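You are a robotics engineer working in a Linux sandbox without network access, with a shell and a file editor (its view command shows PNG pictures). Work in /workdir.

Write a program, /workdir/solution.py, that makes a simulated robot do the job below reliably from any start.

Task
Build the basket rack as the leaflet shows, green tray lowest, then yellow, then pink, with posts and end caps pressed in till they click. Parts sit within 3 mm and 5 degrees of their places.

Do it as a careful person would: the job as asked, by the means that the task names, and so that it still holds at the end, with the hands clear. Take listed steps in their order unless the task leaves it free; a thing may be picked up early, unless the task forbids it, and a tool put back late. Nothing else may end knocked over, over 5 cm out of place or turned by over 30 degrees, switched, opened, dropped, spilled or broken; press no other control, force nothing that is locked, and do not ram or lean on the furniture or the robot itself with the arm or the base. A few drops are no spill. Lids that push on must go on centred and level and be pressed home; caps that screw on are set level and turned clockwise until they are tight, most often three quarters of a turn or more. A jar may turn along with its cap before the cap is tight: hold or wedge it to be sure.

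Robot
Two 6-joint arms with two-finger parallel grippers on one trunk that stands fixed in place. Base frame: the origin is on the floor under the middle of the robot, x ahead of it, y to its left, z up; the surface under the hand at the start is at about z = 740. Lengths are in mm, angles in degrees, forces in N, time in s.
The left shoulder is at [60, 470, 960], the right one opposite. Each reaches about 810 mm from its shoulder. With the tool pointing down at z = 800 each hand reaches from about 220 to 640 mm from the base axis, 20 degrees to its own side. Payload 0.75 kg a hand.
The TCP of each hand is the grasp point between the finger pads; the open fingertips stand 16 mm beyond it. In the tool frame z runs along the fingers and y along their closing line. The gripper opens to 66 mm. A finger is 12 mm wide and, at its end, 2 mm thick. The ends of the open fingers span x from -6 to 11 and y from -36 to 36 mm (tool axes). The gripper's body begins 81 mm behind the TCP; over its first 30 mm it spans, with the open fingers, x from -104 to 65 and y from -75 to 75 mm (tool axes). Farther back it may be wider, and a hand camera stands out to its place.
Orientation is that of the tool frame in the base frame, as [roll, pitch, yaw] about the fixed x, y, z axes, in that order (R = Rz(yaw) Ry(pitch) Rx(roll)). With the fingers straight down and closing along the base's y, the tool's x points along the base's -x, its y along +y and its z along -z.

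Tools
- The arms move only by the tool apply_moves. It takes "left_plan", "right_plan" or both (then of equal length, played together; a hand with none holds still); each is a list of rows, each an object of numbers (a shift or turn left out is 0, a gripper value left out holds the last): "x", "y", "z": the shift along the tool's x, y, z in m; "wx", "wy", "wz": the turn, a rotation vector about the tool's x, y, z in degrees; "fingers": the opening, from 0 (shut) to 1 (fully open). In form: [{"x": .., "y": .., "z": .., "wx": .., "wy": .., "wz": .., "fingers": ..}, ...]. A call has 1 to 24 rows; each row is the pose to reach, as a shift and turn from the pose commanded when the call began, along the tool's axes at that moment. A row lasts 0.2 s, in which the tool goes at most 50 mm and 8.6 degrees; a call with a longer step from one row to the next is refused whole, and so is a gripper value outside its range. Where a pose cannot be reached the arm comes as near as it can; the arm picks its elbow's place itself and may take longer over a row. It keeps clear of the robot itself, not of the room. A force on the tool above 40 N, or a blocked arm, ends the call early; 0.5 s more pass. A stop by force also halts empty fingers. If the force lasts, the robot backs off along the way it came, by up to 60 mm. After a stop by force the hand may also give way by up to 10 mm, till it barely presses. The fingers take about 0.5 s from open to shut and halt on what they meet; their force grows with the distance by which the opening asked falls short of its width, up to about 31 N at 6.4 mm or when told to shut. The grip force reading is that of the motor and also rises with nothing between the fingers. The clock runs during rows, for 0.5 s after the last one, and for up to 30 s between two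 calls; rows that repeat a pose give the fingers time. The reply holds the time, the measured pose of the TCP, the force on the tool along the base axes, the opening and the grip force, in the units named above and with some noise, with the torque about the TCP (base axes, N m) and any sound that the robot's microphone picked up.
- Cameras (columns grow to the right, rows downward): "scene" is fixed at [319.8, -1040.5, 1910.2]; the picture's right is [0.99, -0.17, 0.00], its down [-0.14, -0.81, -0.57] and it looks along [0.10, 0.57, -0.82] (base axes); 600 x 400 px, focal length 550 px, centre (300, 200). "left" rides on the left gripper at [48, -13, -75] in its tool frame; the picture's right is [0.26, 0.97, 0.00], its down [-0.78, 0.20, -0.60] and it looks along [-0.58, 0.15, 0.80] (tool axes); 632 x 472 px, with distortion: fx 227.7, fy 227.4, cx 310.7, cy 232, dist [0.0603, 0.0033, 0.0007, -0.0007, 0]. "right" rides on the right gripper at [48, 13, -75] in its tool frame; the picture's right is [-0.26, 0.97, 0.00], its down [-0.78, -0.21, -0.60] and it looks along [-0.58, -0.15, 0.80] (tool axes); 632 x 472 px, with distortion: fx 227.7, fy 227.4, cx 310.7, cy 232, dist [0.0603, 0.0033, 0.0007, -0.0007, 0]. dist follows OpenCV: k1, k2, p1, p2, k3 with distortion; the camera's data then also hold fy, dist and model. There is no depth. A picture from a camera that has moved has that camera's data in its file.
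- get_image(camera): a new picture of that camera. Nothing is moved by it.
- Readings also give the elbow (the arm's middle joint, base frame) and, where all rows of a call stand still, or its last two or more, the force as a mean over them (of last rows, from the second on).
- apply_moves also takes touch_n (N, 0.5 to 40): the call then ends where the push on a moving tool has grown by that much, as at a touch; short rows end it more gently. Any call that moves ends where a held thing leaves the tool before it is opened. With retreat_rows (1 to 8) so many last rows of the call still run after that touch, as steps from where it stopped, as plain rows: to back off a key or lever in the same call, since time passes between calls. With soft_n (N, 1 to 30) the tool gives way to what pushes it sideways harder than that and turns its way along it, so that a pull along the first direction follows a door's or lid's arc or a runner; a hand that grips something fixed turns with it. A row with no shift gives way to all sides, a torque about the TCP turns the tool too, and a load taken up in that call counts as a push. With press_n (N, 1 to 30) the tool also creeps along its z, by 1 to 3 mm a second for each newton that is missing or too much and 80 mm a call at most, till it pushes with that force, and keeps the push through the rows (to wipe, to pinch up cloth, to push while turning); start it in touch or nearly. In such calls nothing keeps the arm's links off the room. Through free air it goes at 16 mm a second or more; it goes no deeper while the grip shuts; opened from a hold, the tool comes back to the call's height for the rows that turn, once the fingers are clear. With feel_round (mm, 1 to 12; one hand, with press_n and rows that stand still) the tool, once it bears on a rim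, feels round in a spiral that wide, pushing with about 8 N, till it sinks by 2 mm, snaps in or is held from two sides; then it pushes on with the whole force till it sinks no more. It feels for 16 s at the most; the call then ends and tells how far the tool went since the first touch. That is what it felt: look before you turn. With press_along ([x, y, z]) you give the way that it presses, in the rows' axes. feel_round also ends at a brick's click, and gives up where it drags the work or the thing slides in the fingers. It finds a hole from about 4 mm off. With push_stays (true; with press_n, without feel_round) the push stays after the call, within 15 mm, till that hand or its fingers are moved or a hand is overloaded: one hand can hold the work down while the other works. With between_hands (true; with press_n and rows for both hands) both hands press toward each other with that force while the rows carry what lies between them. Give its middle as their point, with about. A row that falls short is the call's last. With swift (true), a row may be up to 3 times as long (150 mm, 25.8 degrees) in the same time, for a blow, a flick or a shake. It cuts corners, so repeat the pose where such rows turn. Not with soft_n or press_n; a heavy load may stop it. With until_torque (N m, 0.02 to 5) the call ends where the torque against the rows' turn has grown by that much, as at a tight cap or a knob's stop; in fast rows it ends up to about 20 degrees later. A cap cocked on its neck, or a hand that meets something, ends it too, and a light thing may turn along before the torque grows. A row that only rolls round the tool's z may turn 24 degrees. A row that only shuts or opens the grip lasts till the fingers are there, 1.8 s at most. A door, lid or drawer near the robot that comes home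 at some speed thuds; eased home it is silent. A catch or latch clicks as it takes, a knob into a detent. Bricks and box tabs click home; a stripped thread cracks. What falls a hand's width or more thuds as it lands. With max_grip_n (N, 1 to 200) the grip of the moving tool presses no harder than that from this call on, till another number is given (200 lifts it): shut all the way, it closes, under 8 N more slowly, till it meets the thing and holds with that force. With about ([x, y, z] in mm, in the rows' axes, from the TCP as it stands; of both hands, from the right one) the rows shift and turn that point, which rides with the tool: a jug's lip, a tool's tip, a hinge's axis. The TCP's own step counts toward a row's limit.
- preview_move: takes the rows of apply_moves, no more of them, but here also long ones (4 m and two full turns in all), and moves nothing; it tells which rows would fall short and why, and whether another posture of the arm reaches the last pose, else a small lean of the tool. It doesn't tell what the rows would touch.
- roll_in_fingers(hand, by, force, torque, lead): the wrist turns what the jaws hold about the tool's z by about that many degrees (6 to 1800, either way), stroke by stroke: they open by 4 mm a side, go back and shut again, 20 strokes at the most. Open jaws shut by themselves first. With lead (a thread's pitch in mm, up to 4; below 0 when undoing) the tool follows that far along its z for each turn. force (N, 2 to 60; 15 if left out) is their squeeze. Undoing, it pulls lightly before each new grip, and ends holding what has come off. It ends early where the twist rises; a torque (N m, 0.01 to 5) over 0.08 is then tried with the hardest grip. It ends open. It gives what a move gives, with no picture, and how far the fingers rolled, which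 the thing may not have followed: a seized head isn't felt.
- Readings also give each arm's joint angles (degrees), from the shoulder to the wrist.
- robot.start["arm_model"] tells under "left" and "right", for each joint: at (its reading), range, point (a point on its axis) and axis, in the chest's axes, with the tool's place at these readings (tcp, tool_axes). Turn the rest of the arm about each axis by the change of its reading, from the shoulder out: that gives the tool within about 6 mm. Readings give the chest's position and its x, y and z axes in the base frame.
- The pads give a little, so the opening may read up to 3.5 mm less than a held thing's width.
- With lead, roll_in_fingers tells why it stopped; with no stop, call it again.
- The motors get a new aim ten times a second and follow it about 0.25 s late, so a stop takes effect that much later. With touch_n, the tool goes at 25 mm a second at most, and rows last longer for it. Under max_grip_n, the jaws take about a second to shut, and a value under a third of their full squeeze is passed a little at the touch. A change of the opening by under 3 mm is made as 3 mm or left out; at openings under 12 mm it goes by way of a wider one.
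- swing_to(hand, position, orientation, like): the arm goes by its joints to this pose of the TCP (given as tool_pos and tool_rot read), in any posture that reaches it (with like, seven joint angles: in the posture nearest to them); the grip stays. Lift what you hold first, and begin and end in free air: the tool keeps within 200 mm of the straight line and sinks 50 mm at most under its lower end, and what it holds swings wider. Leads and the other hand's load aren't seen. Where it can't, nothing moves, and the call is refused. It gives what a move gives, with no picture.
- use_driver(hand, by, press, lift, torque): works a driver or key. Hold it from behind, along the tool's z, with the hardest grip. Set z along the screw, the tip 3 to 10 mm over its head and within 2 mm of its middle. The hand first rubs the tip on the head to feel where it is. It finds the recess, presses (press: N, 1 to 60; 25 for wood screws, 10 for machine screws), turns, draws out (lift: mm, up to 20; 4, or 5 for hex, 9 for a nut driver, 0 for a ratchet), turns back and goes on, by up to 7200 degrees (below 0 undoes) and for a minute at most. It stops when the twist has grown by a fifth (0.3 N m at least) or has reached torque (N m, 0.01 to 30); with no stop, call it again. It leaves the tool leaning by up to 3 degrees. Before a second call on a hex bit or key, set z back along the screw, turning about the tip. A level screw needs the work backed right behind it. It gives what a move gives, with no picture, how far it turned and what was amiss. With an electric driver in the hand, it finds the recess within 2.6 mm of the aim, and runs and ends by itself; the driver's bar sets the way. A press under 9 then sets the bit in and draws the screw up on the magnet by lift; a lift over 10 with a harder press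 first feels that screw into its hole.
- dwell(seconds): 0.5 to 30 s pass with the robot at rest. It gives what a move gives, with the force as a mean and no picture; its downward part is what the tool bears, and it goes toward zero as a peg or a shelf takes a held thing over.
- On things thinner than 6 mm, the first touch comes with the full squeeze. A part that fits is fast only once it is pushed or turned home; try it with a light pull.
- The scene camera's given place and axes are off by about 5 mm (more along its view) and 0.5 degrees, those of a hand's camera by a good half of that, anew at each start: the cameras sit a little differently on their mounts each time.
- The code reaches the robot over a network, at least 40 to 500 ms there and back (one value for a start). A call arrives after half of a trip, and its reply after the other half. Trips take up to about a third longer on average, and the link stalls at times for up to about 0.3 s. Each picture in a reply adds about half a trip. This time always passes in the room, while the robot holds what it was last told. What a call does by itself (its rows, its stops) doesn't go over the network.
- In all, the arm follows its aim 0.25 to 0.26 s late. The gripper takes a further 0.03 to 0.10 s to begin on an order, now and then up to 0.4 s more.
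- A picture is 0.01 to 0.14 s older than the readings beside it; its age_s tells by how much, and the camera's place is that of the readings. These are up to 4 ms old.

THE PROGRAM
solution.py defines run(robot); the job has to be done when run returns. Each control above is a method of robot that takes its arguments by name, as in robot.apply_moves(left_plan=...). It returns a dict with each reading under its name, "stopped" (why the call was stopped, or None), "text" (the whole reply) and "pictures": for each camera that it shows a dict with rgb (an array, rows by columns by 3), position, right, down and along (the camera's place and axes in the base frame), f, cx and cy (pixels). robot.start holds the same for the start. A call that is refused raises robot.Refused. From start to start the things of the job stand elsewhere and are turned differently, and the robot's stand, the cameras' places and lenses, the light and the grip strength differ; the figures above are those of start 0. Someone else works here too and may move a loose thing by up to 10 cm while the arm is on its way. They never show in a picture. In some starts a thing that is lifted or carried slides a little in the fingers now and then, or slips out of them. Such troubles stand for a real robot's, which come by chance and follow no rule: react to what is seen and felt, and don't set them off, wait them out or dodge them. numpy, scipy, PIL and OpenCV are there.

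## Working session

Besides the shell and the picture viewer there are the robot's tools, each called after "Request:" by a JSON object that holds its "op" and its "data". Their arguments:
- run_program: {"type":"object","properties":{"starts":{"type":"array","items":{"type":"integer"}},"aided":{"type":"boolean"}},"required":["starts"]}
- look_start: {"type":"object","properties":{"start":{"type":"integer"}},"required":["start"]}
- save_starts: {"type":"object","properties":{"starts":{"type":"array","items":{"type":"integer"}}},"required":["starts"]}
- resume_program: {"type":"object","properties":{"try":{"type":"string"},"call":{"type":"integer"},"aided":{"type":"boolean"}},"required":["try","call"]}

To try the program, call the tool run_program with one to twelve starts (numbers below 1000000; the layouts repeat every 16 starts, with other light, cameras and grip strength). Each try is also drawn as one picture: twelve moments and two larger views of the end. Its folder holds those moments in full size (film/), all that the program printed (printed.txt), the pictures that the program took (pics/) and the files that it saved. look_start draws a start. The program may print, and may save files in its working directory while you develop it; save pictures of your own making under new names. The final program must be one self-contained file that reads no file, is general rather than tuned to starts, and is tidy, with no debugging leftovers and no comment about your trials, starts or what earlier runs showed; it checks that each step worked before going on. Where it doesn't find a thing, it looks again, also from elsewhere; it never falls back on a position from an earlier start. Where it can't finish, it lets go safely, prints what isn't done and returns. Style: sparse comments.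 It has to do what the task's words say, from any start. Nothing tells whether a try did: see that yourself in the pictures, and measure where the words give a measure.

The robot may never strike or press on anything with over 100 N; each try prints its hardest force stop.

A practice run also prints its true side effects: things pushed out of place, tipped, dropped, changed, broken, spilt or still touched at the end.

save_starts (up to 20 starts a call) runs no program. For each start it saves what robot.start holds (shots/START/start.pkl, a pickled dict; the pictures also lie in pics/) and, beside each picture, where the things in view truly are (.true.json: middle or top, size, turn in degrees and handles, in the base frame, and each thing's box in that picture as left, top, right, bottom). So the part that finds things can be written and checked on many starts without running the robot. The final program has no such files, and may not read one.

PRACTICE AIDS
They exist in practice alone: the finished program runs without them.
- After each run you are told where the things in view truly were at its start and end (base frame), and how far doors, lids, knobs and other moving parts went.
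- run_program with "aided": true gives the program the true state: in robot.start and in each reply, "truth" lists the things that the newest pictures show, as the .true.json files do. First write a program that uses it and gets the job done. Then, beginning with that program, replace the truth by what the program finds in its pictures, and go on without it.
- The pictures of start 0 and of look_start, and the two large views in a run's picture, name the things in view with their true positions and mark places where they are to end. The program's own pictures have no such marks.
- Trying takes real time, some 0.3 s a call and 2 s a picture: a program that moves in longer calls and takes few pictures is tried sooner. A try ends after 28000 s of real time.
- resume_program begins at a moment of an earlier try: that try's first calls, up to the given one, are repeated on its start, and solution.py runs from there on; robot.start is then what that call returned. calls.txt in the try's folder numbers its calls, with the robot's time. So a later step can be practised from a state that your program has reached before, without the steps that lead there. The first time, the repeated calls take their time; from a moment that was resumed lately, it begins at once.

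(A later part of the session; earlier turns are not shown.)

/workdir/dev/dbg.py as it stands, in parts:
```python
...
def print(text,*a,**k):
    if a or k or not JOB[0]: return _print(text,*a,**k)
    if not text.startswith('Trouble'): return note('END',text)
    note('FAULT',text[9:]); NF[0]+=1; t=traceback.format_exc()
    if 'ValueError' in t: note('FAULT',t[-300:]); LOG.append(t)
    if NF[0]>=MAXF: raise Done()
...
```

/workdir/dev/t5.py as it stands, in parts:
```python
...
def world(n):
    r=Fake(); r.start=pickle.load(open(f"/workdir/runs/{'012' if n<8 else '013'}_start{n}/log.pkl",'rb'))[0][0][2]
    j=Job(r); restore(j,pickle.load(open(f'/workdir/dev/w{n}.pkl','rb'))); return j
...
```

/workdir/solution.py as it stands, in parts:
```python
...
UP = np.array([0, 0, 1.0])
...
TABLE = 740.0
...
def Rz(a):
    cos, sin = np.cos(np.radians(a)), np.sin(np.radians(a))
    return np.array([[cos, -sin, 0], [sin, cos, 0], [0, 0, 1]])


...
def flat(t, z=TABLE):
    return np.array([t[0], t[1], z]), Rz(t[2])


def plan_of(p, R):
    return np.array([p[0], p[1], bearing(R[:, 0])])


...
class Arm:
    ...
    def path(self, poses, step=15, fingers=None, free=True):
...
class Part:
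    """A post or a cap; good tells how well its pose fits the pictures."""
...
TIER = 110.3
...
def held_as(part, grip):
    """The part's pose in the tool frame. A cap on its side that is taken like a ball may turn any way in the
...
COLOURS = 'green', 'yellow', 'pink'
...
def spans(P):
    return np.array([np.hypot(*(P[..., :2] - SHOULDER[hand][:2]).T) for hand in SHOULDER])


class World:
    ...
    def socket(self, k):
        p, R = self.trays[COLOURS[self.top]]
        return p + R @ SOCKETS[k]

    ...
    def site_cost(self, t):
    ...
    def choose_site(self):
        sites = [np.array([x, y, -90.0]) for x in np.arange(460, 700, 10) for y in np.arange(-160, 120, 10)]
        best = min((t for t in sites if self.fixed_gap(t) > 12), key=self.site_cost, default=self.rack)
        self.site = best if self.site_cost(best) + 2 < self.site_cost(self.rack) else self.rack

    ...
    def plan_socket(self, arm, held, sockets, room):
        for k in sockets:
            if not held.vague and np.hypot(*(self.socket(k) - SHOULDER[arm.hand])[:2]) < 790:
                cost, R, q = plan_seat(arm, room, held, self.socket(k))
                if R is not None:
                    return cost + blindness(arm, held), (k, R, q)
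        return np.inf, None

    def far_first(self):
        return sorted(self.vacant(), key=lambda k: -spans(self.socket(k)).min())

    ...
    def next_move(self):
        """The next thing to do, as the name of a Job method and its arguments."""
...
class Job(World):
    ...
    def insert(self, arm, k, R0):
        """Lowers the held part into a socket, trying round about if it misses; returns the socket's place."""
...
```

View /workdir/runs/035_start36/film.png

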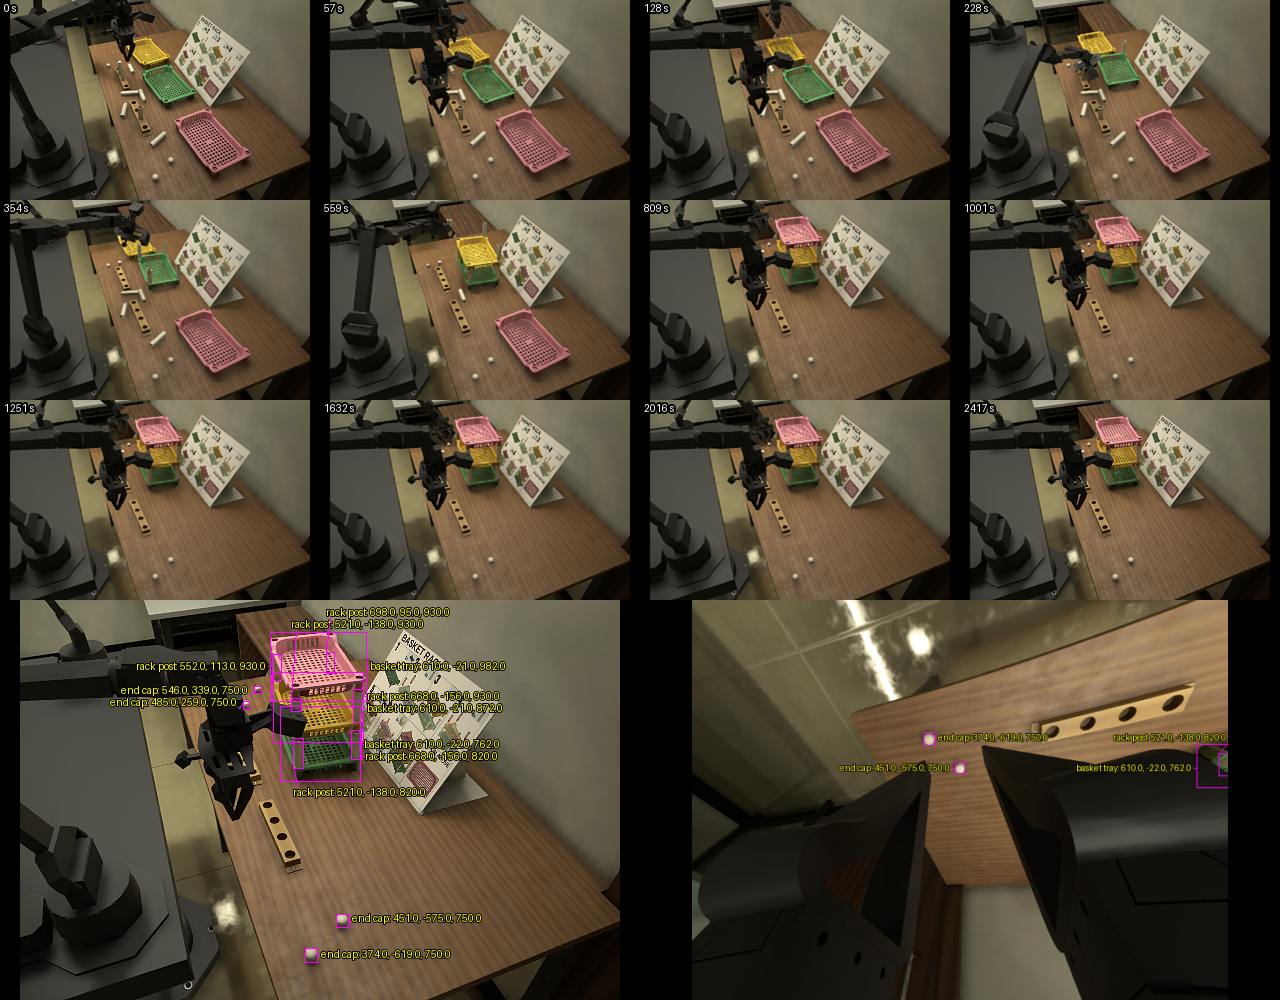

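```bash
cd /workdir; cat dev/off.py dev/t5.py dev/t5.sh dev/mk.sh dev/kin.py dev/core.py; cat dev/ed.py; cat dev/replay.py
```

```text
import sys,glob,pickle,numpy as np,cv2
sys.path.insert(0,'/workdir'); import solution as S; from solution import *
np.set_printoptions(precision=1,suppress=True,linewidth=200)
class Fake:
    class Refused(Exception): pass
def load(run,call=None,idx=None):
    "Job in the state of the last checkpoint at or before call, readings of that call"
    d=glob.glob(f'/workdir/runs/{run}')[0]; ST=pickle.load(open(d+'/states.pkl','rb')); L,D,X=pickle.load(open(d+'/log.pkl','rb'))
    st=ST[idx] if idx is not None else [t for t in ST if t['calls']<=call][-1]; call=call or st['calls']
    r=Fake(); r.start=[l[2] for l in L[:call] if l and 'left_tool_pos' in l[2]][-1]
    j=Job(r); restore(j,st); j.D=D; j.L=L; S.BOT[0]=j.bot; return j
def view(j,n):
    v=View.__new__(View); v.__dict__.update(j.D[n-1]); v.rgb=cv2.imdecode(v.rgb,1)
    if 'size' not in v.__dict__: v.size=np.array([v.w,v.h]); v.K=v.K-[[0,0,.5],[0,0,.5],[0,0,0]]
    v.kinds=kinds(v,j.bot.arm[v.hand].wood); v.open=v.past_fingers(); return v
import sys; sys.path.insert(0,'/workdir/dev')
from off import *
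import time
def world(n):
    r=Fake(); r.start=pickle.load(open(f"/workdir/runs/{'012' if n<8 else '013'}_start{n}/log.pkl",'rb'))[0][0][2]
    j=Job(r); restore(j,pickle.load(open(f'/workdir/dev/w{n}.pkl','rb'))); return j
def draw(w):
    im=np.full((800,1300,3),235,np.uint8); px=lambda P:np.round(np.column_stack([500-P[:,1],1000-P[:,0]])).astype(np.int32)
    def poly(t,half,col,th=2): cv2.polylines(im,[px(np.array([[-1,-1],[1,-1],[1,1],[-1,1]])*half@Rz(t[2])[:2,:2].T+t[:2])],True,col,th)
    for c,col in zip(COLOURS,((0,160,0),(220,180,0),(230,80,160))): poly(plan_of(*w.trays[c]),(140,88),col,4)
    for t in w.holders: poly(t,(100,17),(150,100,50))
    poly(w.leaflet+np.r_[Rz(w.leaflet[2])[:2,0]*100,0],(100,210),(90,90,90)); n,r,l=w.edges; poly(np.array([n+350,(r+l)/2,0]),(350,(l-r)/2),(0,0,0))
    if w.site is not None: poly(w.site,(140,88),(0,0,255),1)
    for p in w.loose:
        a=px(np.array([p.o+p.a*8,p.o+p.a*(p.long-8)])); cv2.line(im,a[0].tolist(),a[1].tolist(),(0,0,200) if p.kind=='cap' else (60,60,60),20); cv2.circle(im,a[0].tolist(),5,(255,0,0),-1)
    return im
def play(s,w=None):
    w=w or world(s); out=[]; t0=time.time(); I=lambda c:'%d,%d'%tuple(c[:2])
    for step in range(24):
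        m=len(w.seated)<12 and w.next_move()
        if not m: break
        if m[0]=='take_tray':
            _,c,arm,grip,goal=m; drag=grip.drag; out.append(f"{c[0].upper()}{arm.h[0]}{'D' if drag else ''}>{I(goal[0])}")
            if goal[0][2]>TABLE+50: w.top+=1; w.trays[c]=flat(plan_of(*w.trays[COLOURS[w.top-1]]),TABLE+TIER*w.top)
            else: w.trays[c]=goal
        else:
            _,arm,part,g,k=m; held=held_as(part,g); w.loose.remove(part); tag=f"{arm.h[0]}{part.kind[0] if part.a[2]>.7 else 'L'}{g['lean']}{'f'*g['flip']}"+(f"[{g['gap']:.0f}]" if g['gap']<4 else '')
            if m[0]=='relay': p=w.plan_lay(arm,held,k)[1][2]; w.loose.append(p); out.append(f"R{tag}({I(part.c)}>{I(p.c)})")
            else:
                c,(k,R,q)=w.plan_socket(arm,held,[k],w.room()); w.seated.add((w.top,k)); out.append(tag+(f':{c:.1f}' if c>1.5 else ''))
                if not route(arm,w.room(),g['q'],q,21,skin_of(held.kind,held.o,held.a)): out.append('NOROUTE')
    print(s,'OK' if len(w.seated)==12 else 'FAIL',round(time.time()-t0),*out,flush=True); return w
if __name__=='__main__':
    for s in map(int,sys.argv[1:]): play(s)
export OMP_NUM_THREADS=1 OPENBLAS_NUM_THREADS=1; cd /workdir; (timeout 560 python3 dev/t5.py 0 1 2 3 4 5 6 7 > /tmp/a.txt 2>&1 &  timeout 560 python3 dev/t5.py 8 9 10 11 12 13 14 15 > /tmp/b.txt 2>&1; wait); cat /tmp/a.txt /tmp/b.txt | cut -c1-260
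#!/bin/bash
# mk.sh ['python overrides'] [RUN STATE_INDEX]
cd /workdir; cat dev/{base,kin,vis,grid,rev,core,find,plan,world,job,dbg}.py > solution.py; echo "$1" >> solution.py
if [ -n "$2" ]; then python3 - "$2" "$3" <<'Q'
import pickle,glob,sys,base64
d=pickle.load(open(glob.glob(f'/workdir/runs/{sys.argv[1]}*/states.pkl')[0],'rb'))[int(sys.argv[2])]
open('/workdir/solution.py','a').write(f"STATE={base64.b64encode(pickle.dumps(d))!r}\n"); print('resume at call',d['calls'])
Q
fi
python3 -m py_compile solution.py
'# Kinematics'
SH={'left':np.array([60.,470,960]),'right':np.array([60.,-470,960])}
SG={'left':np.array([-1.,1,1,-1,1,-1]),'right':np.ones(6)}
L1=np.hypot(300,60); A1=np.degrees(np.arctan2(60,300)); L2=300.; L3=200.; REACH=596
LO=np.array([-175,-104,2,-175,-105,-175.]); HI=np.array([175,70,178,175,126,175.])
def joints(reply,h): return np.array(reply[h+'_joint angles'],float)[[0,1,3,4,5,6]]*SG[h]
def fk(h,q):
    A=Rz(q[0]); elbow=SH[h]+A@Ry(q[1]+A1)[:,2]*L1; B=A@Ry(q[1]+q[2])
    R=B@Rz(q[3])@Ry(q[4])@Rz(q[5]); return elbow+B[:,2]*L2+R[:,2]*L3,R
def ik(h,p,R):
    """Joint angles, elbow up and wrist bent down, for a pose within reach."""
    wrist=p-R[:,2]*L3-SH[h]; d=np.linalg.norm(wrist); waist=bearing(wrist); pitch=np.degrees(np.arctan2(np.hypot(*wrist[:2]),wrist[2]))
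    shoulder=pitch-np.degrees(np.arccos((L1**2+d*d-L2**2)/(2*L1*d)))-A1
    elbow=pitch+np.degrees(np.arccos((L2**2+d*d-L1**2)/(2*L2*d)))-shoulder
    M=(Rz(waist)@Ry(shoulder+elbow)).T@R
    bend=np.degrees(np.arccos(np.clip(M[2,2],-1,1)))
    return np.array([waist,shoulder,elbow,bearing(M[:,2]),bend,bearing(M[2]*[-1,1,0])])
def jac(h,q):
    A=Rz(q[0]); elbow=SH[h]+A@Ry(q[1]+A1)[:,2]*L1; B=A@Ry(q[1]+q[2]); wrist=elbow+B[:,2]*L2; C=B@Rz(q[3]); R=C@Ry(q[4])@Rz(q[5])
    axes=np.array([UP,A[:,1],A[:,1],B[:,2],C[:,1],R[:,2]]); levers=wrist+R[:,2]*L3-[SH[h],SH[h],elbow,wrist,wrist,wrist]
    return np.vstack([np.cross(axes,levers).T/1000,axes.T])

'# Moving the arms'
MOUNT={'right':(np.array([48.,13,-74]),rv([-25.68,-33.37,100.8])),'left':(np.array([48.2,-12.8,-74.6]),rv([-31.16,-23.98,72.47]))}
'# Spread of the calibrated errors: joint zeros (6), camera place and turn (6), base place and tilt (5), link lengths (2), bending (2).'
PRIOR=np.array([1.5,.7,.7,3,3,2, 2.5,2.5,2.5, .3,.3,.3, 6,6,3, .3,.3, 1.5,1, .1,.1])
STIFF=np.array([210,210,220,60,70,40.]); PLAY=np.array([.07,.07,.15,.2,.2,.25])
def grav(q):
    """The torques of the arm's own weight on its joints, in N m."""
    angles=np.radians([q[1]+A1,q[1]+q[2],q[3],q[4]]); s,c=np.sin(angles),np.cos(angles)
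    elbow=3.76*s[1]+.63*(s[1]*c[3]+c[1]*c[2]*s[3])
    return np.array([0,6.47*s[0]+elbow,elbow,-.63*s[1]*s[2]*s[3],.63*(s[1]*c[2]*c[3]+c[1]*s[3]),0])
def fkx(h,q,x):
    """Where the tool truly is at the joint readings q, given the calibrated errors."""
    g=grav(q); q=q+x[:6]; q[1:3]+=x[19:21]*(g[1:3]-[8,3.5])
    A=rv([x[15],x[16],0])@Rz(q[0]); e=SH[h]+x[12:15]+A@Ry(q[1]+A1)[:,2]*(L1+x[17]); B=A@Ry(q[1]+q[2]); w=e+B[:,2]*(L2+x[18])
    R=B@Rz(q[3])@Ry(q[4])@Rz(q[5]); return w+R[:,2]*L3,R
def within(q,m=3): return bool((q>LO+m).all() and (q<HI-m).all())
def strain(q):
    """Cost of a posture that is near the end of the reach, a straight wrist or a joint's end."""
    span=np.sqrt(L1**2+L2**2+2*L1*L2*np.cos(np.radians(q[2]-A1))); up=lambda x,a,b:min(1,max(0,(x-a)/(b-a)))
    return 3*up(span,555,596)**2+3*up(q[4],38,11)**2+up(abs(q[3]),80,170)+up(abs(q[5]),120,170)+up(q[2],120,155)
def joint_step(h,q,dp,dR,damping=1e-5):
    A=jac(h,q)*np.array([1,1,1,.2,.2,.2])[:,None]
    return np.linalg.solve(A.T@A+damping*np.eye(6),A.T@np.r_[np.degrees(dp/1000),.2*to_rv(dR)])
def sag(q):
    """How far the soft joints droop under the arm's weight, and how far friction holds them back."""
    g=grav(q); return g*[0,.16,.135,.8,.6,0],np.array([.2,.098*abs(g[1])+.02,.42,.22,.04,.33])
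class Arm:
    """One arm, commanded by its joints. It keeps its last command and its calibrated errors."""
    def __init__(s,bot,h):
        s.b=bot; s.h=h; s.x=np.zeros(len(PRIOR)); s.wood=None; s.bias=np.zeros(6); s.gain=.3; s.mishaps=[]; s.qc=s.q-sag(s.q)[0]
    @property
    def q(s):
        """The joints' readings, refined by the finer reading of the tool's pose."""
        r=s.b.last; q=joints(r,s.h); p,R=fk(s.h,q)
        return q+joint_step(s.h,q,r[s.h+'_tool_pos']-p,rpy(r[s.h+'_tool_rot'])@R.T,1e-3)
    @property
    def width(s): return s.b.last[s.h+'_gripper_width']
    def regret(s,p,R):
        """Cost of a pose like those at which something has gone wrong."""
        return sum(1.5*(np.trace(R.T@Rf)>2.75)+.4 for pf,Rf in s.mishaps if np.linalg.norm(p-pf)<35)
    def pose(s): return fkx(s.h,s.q,s.x)
    def eye(s,x=None):
        x=s.x if x is None else x; CP,CR=MOUNT[s.h]; return CP+x[6:9],rv(x[9:12])@CR
    def place(s,v,x=None):
        """Sets the true poses of the tool and the camera for a picture."""
        x=s.x if x is None else x; CP,CR=MOUNT[s.h]; p0,R0=fk(s.h,v.q); p1,R1=fkx(s.h,v.q,x); read=v.R0@CR.T
        p,R=v.p0-read@CP+p1-p0,R1@R0.T@read; pc,Rc=s.eye(x); v.tool=p,R; v.p,v.R=p+R@pc,R@Rc
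    def look(s): return View(s.b.call('get_image',camera=s.h)['pictures'][s.h],s)
    def solve(s,p,R):
        """Joint readings for a true pose, to about 2 mm, or None where the arm works badly."""
        p=p-s.x[12:15]; w=p-R[:,2]*L3-SH[s.h]
        if not 200**2<w@w<REACH**2: return None
        q=ik(s.h,p,R)-s.x[:6]
        if within(q,6) and q[2]<155 and min(q[4],q[4]+s.x[4])>11 and q[4]<(100 if abs(q[5])>110 else 118): return q
    def trace(s,poses,step=15):
        """Joint readings along straight lines through the poses."""
        Q=[s.solve(*poses[0])]
        for (p0,R0),(p1,R1) in zip(poses,poses[1:]):
            w=to_rv(R0.T@R1); n=int(max(np.linalg.norm(p1-p0)/step,np.linalg.norm(w)*3/step))+1
            for i in range(1,n+1):
                q=s.solve(p0+(p1-p0)*i/n,R0@rv(w*i/n))
                if q is None or Q[-1] is None or np.abs(q-Q[-1]).max()>25: return None
                Q.append(q)
        return Q
    def exact(s,p,R,q,n=4):
        for _ in range(n):
            p1,R1=fkx(s.h,q,s.x); q=q+joint_step(s.h,q,p-p1,R@R1.T)
        return q
    def send(s,qs,fingers=None):
        h=s.h; fine=[]; q0=s.qc
        for q in qs:
            step=np.abs([jac(h,q0+(q-q0)*t)@(q-q0) for t in (0,.25,.5,.75,1)]).reshape(5,2,3)
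            n=int(max(np.abs(q-q0).max()/10,*np.linalg.norm(step,axis=2).max(0)/[2.3,7.5]))+1
            fine+=[q0+(q-q0)*(i+1)/n for i in range(n)]; q0=q
        if not all(within(q,0) for q in fine): raise Fault('a joint would pass its end')
        for k in range(0,len(fine),24):
            p0,R0=fk(h,s.qc); rows=[]
            for q in fine[k:k+24]:
                p,R=fk(h,q); row=dict(zip(('x','y','z','wx','wy','wz'),map(float,np.r_[R0.T@(p-p0)/1000,to_rv(R0.T@R)])))
                if fingers is not None: row['fingers']=float(fingers)
                rows.append(row)
            r=s.b.call('apply_moves',**{h+'_plan':rows}); s.qc=q
            if r['stopped'] or 'out of reach' in r['text']:
                s.resync(); raise Fault(r['stopped'] or 'out of reach')
    def resync(s):
        """After a stop, gives the arm a known command where it stands."""
        s.qc=s.q; qc=s.q-sag(s.q)[0]; p,R=fk(s.h,qc); like=np.insert(qc*SG[s.h],2,0)
        with suppress(Fault):
            r=s.b.call('swing_to',hand=s.h,position=p.tolist(),orientation=to_rpy(R).tolist(),like=like.tolist())
            s.qc=s.q if r['stopped'] else qc
    def follow(s,Q,fingers=None,free=True):
        """Moves the joints, making up for their sag and friction; in free air it learns from what is left."""
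        anchor=s.q; aims=[]
        for q in Q:
            anchor=np.clip(anchor,q-PLAY,q+PLAY); droop,friction=sag(q); aims.append(q-droop-s.bias+friction*(q-anchor)/PLAY)
        s.send(aims+aims[-1:],fingers)
        if free: s.bias=np.clip(s.bias+s.gain*np.clip(s.q-Q[-1],-.7,.7),-1,1); s.gain=max(.2,s.gain/(1+s.gain))
    def path(s,poses,step=15,fingers=None,free=True):
        q=s.q; Q=[]
        for (p0,R0),(p1,R1) in zip([s.pose()]+poses,poses):
            w=to_rv(R0.T@R1); n=int(max(np.linalg.norm(p1-p0)/step,np.linalg.norm(w)/min(5,step/4)))+1
            for i in range(1,n+1):
                goal=p0+(p1-p0)*i/n; before,q=q,s.exact(goal,R0@rv(w*i/n),q); Q.append(q)
                if np.linalg.norm(fkx(s.h,q,s.x)[0]-goal)>1 or np.abs(q-before).max()>40: raise Fault('the way is out of reach')
        s.follow(Q,fingers,free)
    def line(s,p,R=None,step=15,fingers=None,free=True): s.path([(p,s.pose()[1] if R is None else R)],step,fingers,free)
    def nominal(s,q): p,R=fk(s.h,q+s.x[:6]); return p+s.x[12:15],R
    def servo(s,p,R,tol=1.2,n=4,step=15,fingers=None):
        for _ in range(n):
            s.line(p,R,step,fingers); e=s.pose()[0]-p
            if (np.abs(e)<tol).all(): break
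        return e
    def lean(s,forces,q0):
        """Pushes with these forces in turn, on top of the command q0."""
        give=np.degrees(jac(s.h,s.q)[:3]/STIFF); s.send([q0+np.dot(f,give) for f in forces])
    def grip(s,mm): s.follow([s.q]*2,min(1,mm/66),False)
class Bot:
    """The link to the robot. It keeps the latest readings and counts the clicks that hold."""
    def __init__(s,robot):
        s.r=robot; s.last=robot.start; s.snaps=0
        s.arm={h:Arm(s,h) for h in ('left','right')}
    def call(s,name,**arguments):
        try: r=getattr(s.r,name)(**arguments)
        except s.r.Refused as why: raise Fault(f'refused: {why}') from why
        if 'left_tool_pos' in r:
            s.last=r; s.snaps+=sum(line.count('snap')-line.count('pop') for line in r['text'].splitlines() if line.startswith('heard'))
        return r
    def calibrate(s,obs,trays):
        """Fits both arms' errors and the trays' plan poses to sightings: view, tray number, camera pose in that tray's frame."""
        n=len(PRIOR); arms=list(s.arm.values()); x=np.r_[arms[0].x,arms[1].x,np.ravel(trays)]
        def misfit(x):
            for v in {id(o[0]):o[0] for o in obs}.values():
                i=arms.index(s.arm[v.hand]); arms[i].place(v,x[i*n:i*n+n])
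            E=[]
            for v,k,pc,Rc in obs:
                t=x[2*n+3*k:][:3]; T=Rz(t[2]); E.append(np.r_[v.p-T@pc-[t[0],t[1],TABLE],4*to_rv(v.R@(T@Rc).T)])
            return np.array(E)
        P=np.diag(np.r_[.3/PRIOR,.3/PRIOR,np.full(3*len(trays),1e-3)]); x0=np.r_[np.zeros(2*n),np.ravel(trays)]
        for scale in (40,10,3,1.2):
            E=misfit(x); J=np.stack([(misfit(x+.01*e)-E)/.01 for e in np.eye(len(x))],-1); dx=0*x
            for _ in range(6):
                w=1/(1+(np.linalg.norm(E+J@dx,axis=1)/scale)**2)
                A=np.vstack([(J*w[:,None,None]).reshape(-1,len(x)),P]); dx=-np.linalg.lstsq(A,np.r_[(E*w[:,None]).ravel(),P@(x-x0)],rcond=None)[0]
            x=x+dx
        arms[0].x,arms[1].x=x[:n],x[n:2*n]
        note('misfit',len(obs),np.sort(np.linalg.norm(misfit(x),axis=1))[-4:]); return x[2*n:].reshape(-1,3)
def sub(f,a,b,n=1):
    f=f'/workdir/dev/{f}.py'; s=open(f).read(); assert a in s,(f,a); open(f,'w').write(s.replace(a,b,n))
def cut(f,a,z,b):
    "replace from a up to (not including) z"
    f=f'/workdir/dev/{f}.py'; s=open(f).read(); i=s.index(a); j=s.index(z,i+1) if z else len(s); open(f,'w').write(s[:i]+b+s[j:])
import sys,pickle,importlib.util,numpy as np,cv2,hashlib,types
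def build(path):
    m=types.ModuleType('m'); src=open(path).read() if path.endswith('final.py') else ''.join(open(f'/workdir/dev/{k}.py').read()+'\n' for k in 'base kin vis grid rev core find plan world job'.split())+'def note(*a): pass\nArm.force=0\n'
    exec(compile(src,path,'exec'),m.__dict__); return m
L,D,X=pickle.load(open(f'/workdir/runs/{sys.argv[2]}/log.pkl','rb'))
class End(BaseException): pass
class R:
    class Refused(Exception): pass
    def __init__(s): s.i=0; s.start=L[0][2]; s.log=[]
    def next(s,name,kw):
        s.log.append((name,kw))
        while s.i<len(L) and L[s.i][0]!=name:
            if name=='apply_moves' and s.i: return [l[2] for l in L[:s.i] if 'left_tool_pos' in l[2]][-1]|dict(text='')
            s.i+=1
        if s.i>=len(L) or len(s.log)>900: raise End()
        r=dict(L[s.i][2]); s.i+=1
        if name=='get_image':
            v=D[sum(l[0]==name for l in L[:s.i])-1]; K=v['K']
            r['pictures']={kw['camera']:dict(rgb=cv2.imdecode(v['rgb'],1),f=K[0,0],fy=K[1,1],cx=K[0,2]+.5,cy=K[1,2]+.5,dist=v['dist'],position=v['p0'],right=v['R0'][:,0],down=v['R0'][:,1],along=v['R0'][:,2])}
        return r
    def __getattr__(s,name): return lambda **kw:s.next(name,kw)
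r=R(); cv2.setNumThreads(1)
try: build(sys.argv[1]).run(r)
except End: pass
print(len(r.log),r.i,len(L),hashlib.md5(repr(r.log).encode()).hexdigest())
```

```bash
cd /workdir; sed -n 520,600p runs/035_start36/calls.txt | cut -c1-200
```

```text
520 887.8 s get_image
521 891.4 s apply_moves
522 891.5 s get_image
523 893.3 s apply_moves
524 894.8 s apply_moves
525 896.0 s apply_moves
526 898.1 s apply_moves
527 898.3 s get_image
528 911.5 s apply_moves
529 911.6 s get_image
530 913.2 s apply_moves
531 913.4 s get_image
532 914.7 s apply_moves
533 916.2 s apply_moves
534 917.5 s apply_moves
535 919.3 s apply_moves
536 919.5 s get_image
537 922.9 s apply_moves
538 923.0 s get_image
539 924.8 s apply_moves
540 926.3 s apply_moves
541 927.5 s apply_moves
542 929.9 s apply_moves
543 930.0 s get_image
544 942.9 s apply_moves
545 943.0 s get_image
546 944.6 s apply_moves
547 944.8 s get_image
548 946.1 s apply_moves
549 947.6 s apply_moves
550 948.9 s apply_moves
551 950.7 s apply_moves
552 950.9 s get_image
553 954.2 s apply_moves
554 954.3 s get_image
555 956.1 s apply_moves
556 957.5 s apply_moves
557 958.6 s apply_moves
558 959.9 s apply_moves
559 962.1 s apply_moves
560 962.3 s get_image
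561 970.0 s apply_moves
562 970.1 s get_image
563 971.7 s apply_moves
564 971.8 s get_image
565 973.2 s apply_moves
566 974.7 s apply_moves
567 975.9 s apply_moves
568 977.8 s apply_moves
569 978.0 s get_image
570 981.2 s apply_moves
571 981.4 s get_image
572 983.2 s apply_moves
573 984.6 s apply_moves
574 985.9 s apply_moves
575 988.0 s apply_moves
576 988.1 s get_image
577 1000.9 s apply_moves
578 1001.1 s get_image
579 1002.6 s apply_moves
580 1002.8 s get_image
581 1004.2 s apply_moves
582 1005.7 s apply_moves
583 1007.0 s apply_moves
584 1008.8 s apply_moves
585 1009.0 s get_image
586 1012.3 s apply_moves
587 1012.5 s get_image
588 1014.2 s apply_moves
589 1015.5 s apply_moves
590 1016.8 s apply_moves
591 1019.1 s apply_moves
592 1019.3 s get_image
593 1032.2 s apply_moves
594 1032.4 s get_image
595 1034.0 s apply_moves
596 1034.1 s get_image
597 1035.5 s apply_moves
598 1036.9 s apply_moves
599 1038.2 s apply_moves
600 1040.1 s apply_moves
```

```bash
cd /workdir; cat dev/dbg.py; mkdir -p dev/lib; cat > dev/mko.sh <<'E'
#!/bin/bash
# offline build only: dev/lib/solution.py
cd /workdir; cat dev/{base,kin,vis,grid,rev,core,find,plan,world,job,dbg}.py > dev/lib/solution.py; python3 -m py_compile dev/lib/solution.py
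E
chmod +x dev/mko.sh; dev/mko.sh; sed -i "s#sys.path.insert(0,'/workdir'); import solution#sys.path.insert(0,'/workdir/dev/lib'); import solution#" dev/off.py
cat > dev/u1.py <<'E'
import sys; sys.path.insert(0,'/workdir/dev')
from t5 import *
w=world(4)
print(w.edges,w.leaflet,w.holders,{c:plan_of(*w.trays[c]) for c in COLOURS}); w.choose_site(); print(w.site,w.site_cost(w.site),w.site_cost(w.rack))
t=np.array([610,-22,-97.]); w.site=t
for n,c in enumerate(COLOURS): w.trays[c]=flat(t,TABLE+n*TIER)
w.top=2; w.seated={(n,k) for n in range(2) for k in range(4)}; w.loose=[p for p in w.loose if p.kind=='cap']
room=w.room()
for k in w.far_first():
    print('socket',k,w.socket(k),spans(w.socket(k)))
    for arm in w.arms:
        out=[]
        for lean in (25,35,45,55,62):
            for flip in (0,1):
                g=dict(r=Rz(0)[:,0],lean=lean,flip=flip,along=8.75,deep=1,rise=False)
                held=held_as(Part('cap',np.array([450,0,TABLE]),UP),g)
                out.append(round(w.plan_socket(arm,held,[k],room)[0],1))
        print(arm.h,out)
m=w.next_move(); print(m[0],m[1].h,m[2].c)
E
python3 dev/u1.py
```

```text
import pickle,time,traceback
LOG=[]; BOT=[None]; STATES=[]; NF=[0]; VERB=0; MAXF=10; CALLS=[]; VIEWS=[]; MOVES=[]; JOB=[None]
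def note(*a):
    np.set_printoptions(precision=1,suppress=True,linewidth=250)
    l=' '.join(str(x) for x in a); l=' '.join(l.split()).replace('[ ','[').replace(' ]',']')
    LOG.append(f"{len(CALLS)}/{len(VIEWS)} {l}")
    if VERB or l.startswith(('FAULT','END')): _print(LOG[-1][:120])
Arm.force=property(lambda s:np.array(s.b.last[s.h+'_force']))
Part.__repr__=lambda s:f'{s.kind}{s.c.round().astype(int)}{s.a.round(2).tolist()}:{s.good:.2f}'
def describe(m):
    if m[0]=='take_tray': note('== tray',m[1],m[2].h,'drag'*m[3].drag,m[3].pivot,m[4][0])
    elif m[0]=='nudge': note('== nudge',m[1].h,m[2],m[3][2],m[3][3]-m[3][2],m[4][:,2])
    else: note('==',m[0],m[1].h,m[2].kind,m[2].c,m[2].a,{k:m[3][k] for k in ('lean','flip','along','deep','w','aside')},m[4] if m[0]=='fetch' else m[4].h)
def state(s):
    P=lambda p:p and (p.kind,p.o,p.a)
    return dict(calls=len(CALLS),trays=dict(s.trays),loose=[P(p) for p in s.loose],held=P(s.held),seated=set(s.seated),top=s.top,holders=s.holders,leaflet=s.leaflet,edges=s.edges,site=s.site,
                busy=s.busy.h,parked=[a.h for a in s.parked],arms={a.h:(a.x,a.wood,a.qc) for a in s.arms},bias={a.h:a.bias for a in s.arms},focus=s.focus)
class Done(BaseException): pass
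def restore(s,d):
    for k in ('trays','seated','top','holders','leaflet','edges','site','focus'): setattr(s,k,d[k])
    s.loose=[Part(*p) for p in d['loose']]; s.held=d['held'] and Part(*d['held']); s.busy=s.bot.arm[d['busy']]; s.parked={s.bot.arm[h] for h in d['parked']}
    for a in s.arms: a.x,a.wood,a.qc=d['arms'][a.h]; a.bias=d.get('bias',{}).get(a.h,a.bias)
def wrap(cls,name):
    def deco(f):
        old=getattr(cls,name); setattr(cls,name,lambda s,*a,**k:f(old,s,*a,**k))
    return deco
_print=print
def print(text,*a,**k):
    if a or k or not JOB[0]: return _print(text,*a,**k)
    if not text.startswith('Trouble'): return note('END',text)
    note('FAULT',text[9:]); NF[0]+=1; t=traceback.format_exc()
    if 'ValueError' in t: note('FAULT',t[-300:]); LOG.append(t)
    if NF[0]>=MAXF: raise Done()
cv2.setNumThreads(1)
def pack(v): return v if isinstance(v,dict) else {k:(cv2.imencode('.png',x)[1] if k=='rgb' else x) for k,x in v.__dict__.items() if k not in ('tint','kinds','open')}
@wrap(Job,'step')
def _(old,s): STATES.append(state(s)); open('notes.txt','w').write('\n'.join(LOG)+'\n'); return old(s)
@wrap(Job,'next_move')
def _(old,s):
    m=old(s); m and JOB[0] and describe(m); return m
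@wrap(Bot,'call')
def _(old,s,name,**kw):
    r=old(s,name,**kw)
    for l in r['text'].split('\n') if 'left_tool_pos' in r else []:
        if not l.startswith(('left','right','chest','time_s','stops so')): note('  TEXT',l[:110])
    CALLS.append((name,kw,{k:v for k,v in r.items() if k!='pictures'})); return r
@wrap(Arm,'look')
def _(old,s):
    v=old(s); VIEWS.append(v)
    if len(VIEWS)>20: VIEWS[:-1]=[pack(t) for t in VIEWS[:-1]]
    return v
@wrap(Arm,'follow')
def _(old,s,Q,fingers=None,free=True):
    p0=s.pose()[0]; q0=s.q; c0=s.qc.copy(); b=s.bias.copy(); old(s,Q,fingers,free)
    MOVES.append(dict(h=s.h,call=len(CALLS),free=free,bias=b,p0=p0,p=fkx(s.h,Q[-1],s.x)[0],p1=s.pose()[0],q0=q0,c0=c0,q1=s.q,c1=s.qc.copy(),qt=Q[-1]))
DROP=0; DROPT=0; DICE=np.random.default_rng(int(time.time())); PLAN={}
@wrap(Arm,'send')
def _(old,s,qs,fingers=None):
    j=JOB[0]; thing=j and (j.held or (j.carried and not j.carried[1].drag and j.carried[1]))
    if thing and j.busy is s and s.width>3:
        if id(thing) not in PLAN: PLAN[id(thing)]=[thing,s.b.last['time_s']+DICE.uniform(2,12 if j.held else 7) if DICE.random()<(DROP if j.held else DROPT) else 1e9]
        if s.b.last['time_s']+len(qs)*.2>PLAN[id(thing)][1]:
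            PLAN[id(thing)][1]=1e9; k=int(DICE.integers(len(qs)))+1; old(s,qs[:k]); old(s,qs[k-1:k]*2,.6 if j.held else 1); j.held=None; j.focus=s.pose()[0]; j.carried and j.bot.last.__setitem__(s.h+'_gripper_width',0)
            note('== DROP',s.pose()[0]); raise Fault('test drop')
    return old(s,qs,fingers)
@wrap(Job,'build')
def _(old,s):
    JOB[0]=s
    try: old(s)
    except Done: pass
_run=run
def run(robot):
    try: _run(robot)
    finally:
        job=JOB[0]; note('END faults',NF[0],'cpu',round(time.process_time())); open('notes.txt','w').write('\n'.join(LOG)+'\n')
        pickle.dump(STATES+[state(job)],open('states.pkl','wb')); pickle.dump(MOVES,open('moves.pkl','wb')); pickle.dump((CALLS,[pack(v) for v in VIEWS],{a.h:a.x for a in job.arms}),open('log.pkl','wb'))
(np.float64(298.0), np.float64(-758.0), np.float64(440.0)) [ 748. -160.    0.] [array([ 414., -310.,   90.]), array([412., -10.,  90.])] {'green': array([ 611.6, -159.8,   95.5]), 'yellow': array([616.3, 179.4,  98.2]), 'pink': array([ 634.3, -548.4,   95.9])}
[600. -10. -90.] 5.1985322206939255 21.718918245141413
socket 1 [ 698.7   94.3 1004.6] [741.1 852.3]
right [inf, inf, inf, inf, inf, inf, inf, inf, inf, inf]
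left [inf, inf, inf, inf, inf, inf, inf, inf, np.float64(4.0), np.float64(3.9)]
socket 3 [ 668.  -156.3 1004.6] [872.8 684.1]
right [inf, inf, inf, inf, np.float64(1.5), np.float64(3.7), np.float64(0.9), np.float64(1.3), np.float64(2.3), np.float64(1.1)]
left [inf, inf, inf, inf, inf, inf, inf, inf, inf, inf]
socket 0 [ 552.   112.3 1004.6] [608.3 762.3]
right [inf, inf, inf, inf, inf, inf, inf, inf, inf, inf]
left [np.float64(1.9), np.float64(3.9), np.float64(0.0), np.float64(1.6), np.float64(0.0), np.float64(1.0), np.float64(0.3), np.float64(1.0), np.float64(1.6), np.float64(1.0)]
socket 2 [ 521.3 -138.3 1004.6] [763.4 568.2]
right [np.float64(0.0), np.float64(1.6), np.float64(0.0), np.float64(1.0), np.float64(0.0), np.float64(1.0), np.float64(0.8), np.float64(1.0), np.float64(2.2), np.float64(1.0)]
left [inf, inf, inf, inf, inf, inf, inf, inf, inf, inf]
relay left [436.3 147.3 750.8]
```

```bash
cd /workdir; ls runs/035_start36/film; ls runs/035_start36/pics | head -80 | tr '\n' ' '; ls runs/035_start36/pics | wc -l; python3 - <<'E'
import cv2,glob,numpy as np
f=sorted(glob.glob('/workdir/runs/035_start36/film/*'))
ims=[cv2.imread(x) for x in f[:6]]
print([i.shape for i in ims])
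ims=[cv2.resize(i,(640,427)) for i in ims]
cv2.imwrite('/workdir/v/a.png',np.vstack([np.hstack(ims[1:3]),np.hstack(ims[3:5])]))
a=[cv2.imread(f'/workdir/runs/035_start{n}/film.png')[600:] for n in (34,35)]
cv2.imwrite('/workdir/v/b.png',np.vstack(a))
E
```

```text
00_0s.png
01_57s.png
02_128s.png
03_228s.png
04_354s.png
05_559s.png
06_809s.png
07_1001s.png
08_1251s.png
09_1632s.png
10_2016s.png
11_2417s.png
000_left.json 000_left.png 000_right.json 000_right.png 000_scene.json 000_scene.png 004_right.json 004_right.png 006_right.json 006_right.png 008_right.json 008_right.png 011_right.json 011_right.png 013_right.json 013_right.png 015_right.json 015_right.png 018_right.json 018_right.png 020_right.json 020_right.png 024_right.json 024_right.png 026_right.json 026_right.png 029_right.json 029_right.png 033_left.json 033_left.png 035_left.json 035_left.png 038_left.json 038_left.png 040_left.json 040_left.png 043_left.json 043_left.png 046_left.json 046_left.png 048_left.json 048_left.png 051_left.json 051_left.png 054_left.json 054_left.png 057_left.json 057_left.png 070_left.json 070_left.png 073_left.json 073_left.png 076_left.json 076_left.png 081_left.json 081_left.png 083_left.json 083_left.png 085_left.json 085_left.png 088_left.json 088_left.png 091_left.json 091_left.png 1004_left.json 1004_left.png 1006_left.json 1006_left.png 1011_left.json 1011_left.png 1014_left.json 1014_left.png 1016_left.json 1016_left.png 1021_left.json 1021_left.png 1023_left.json 1023_left.png 1028_left.json 1028_left.png 768
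[(400, 640, 3), (400, 640, 3), (400, 640, 3), (400, 640, 3), (400, 640, 3), (400, 640, 3)]
```

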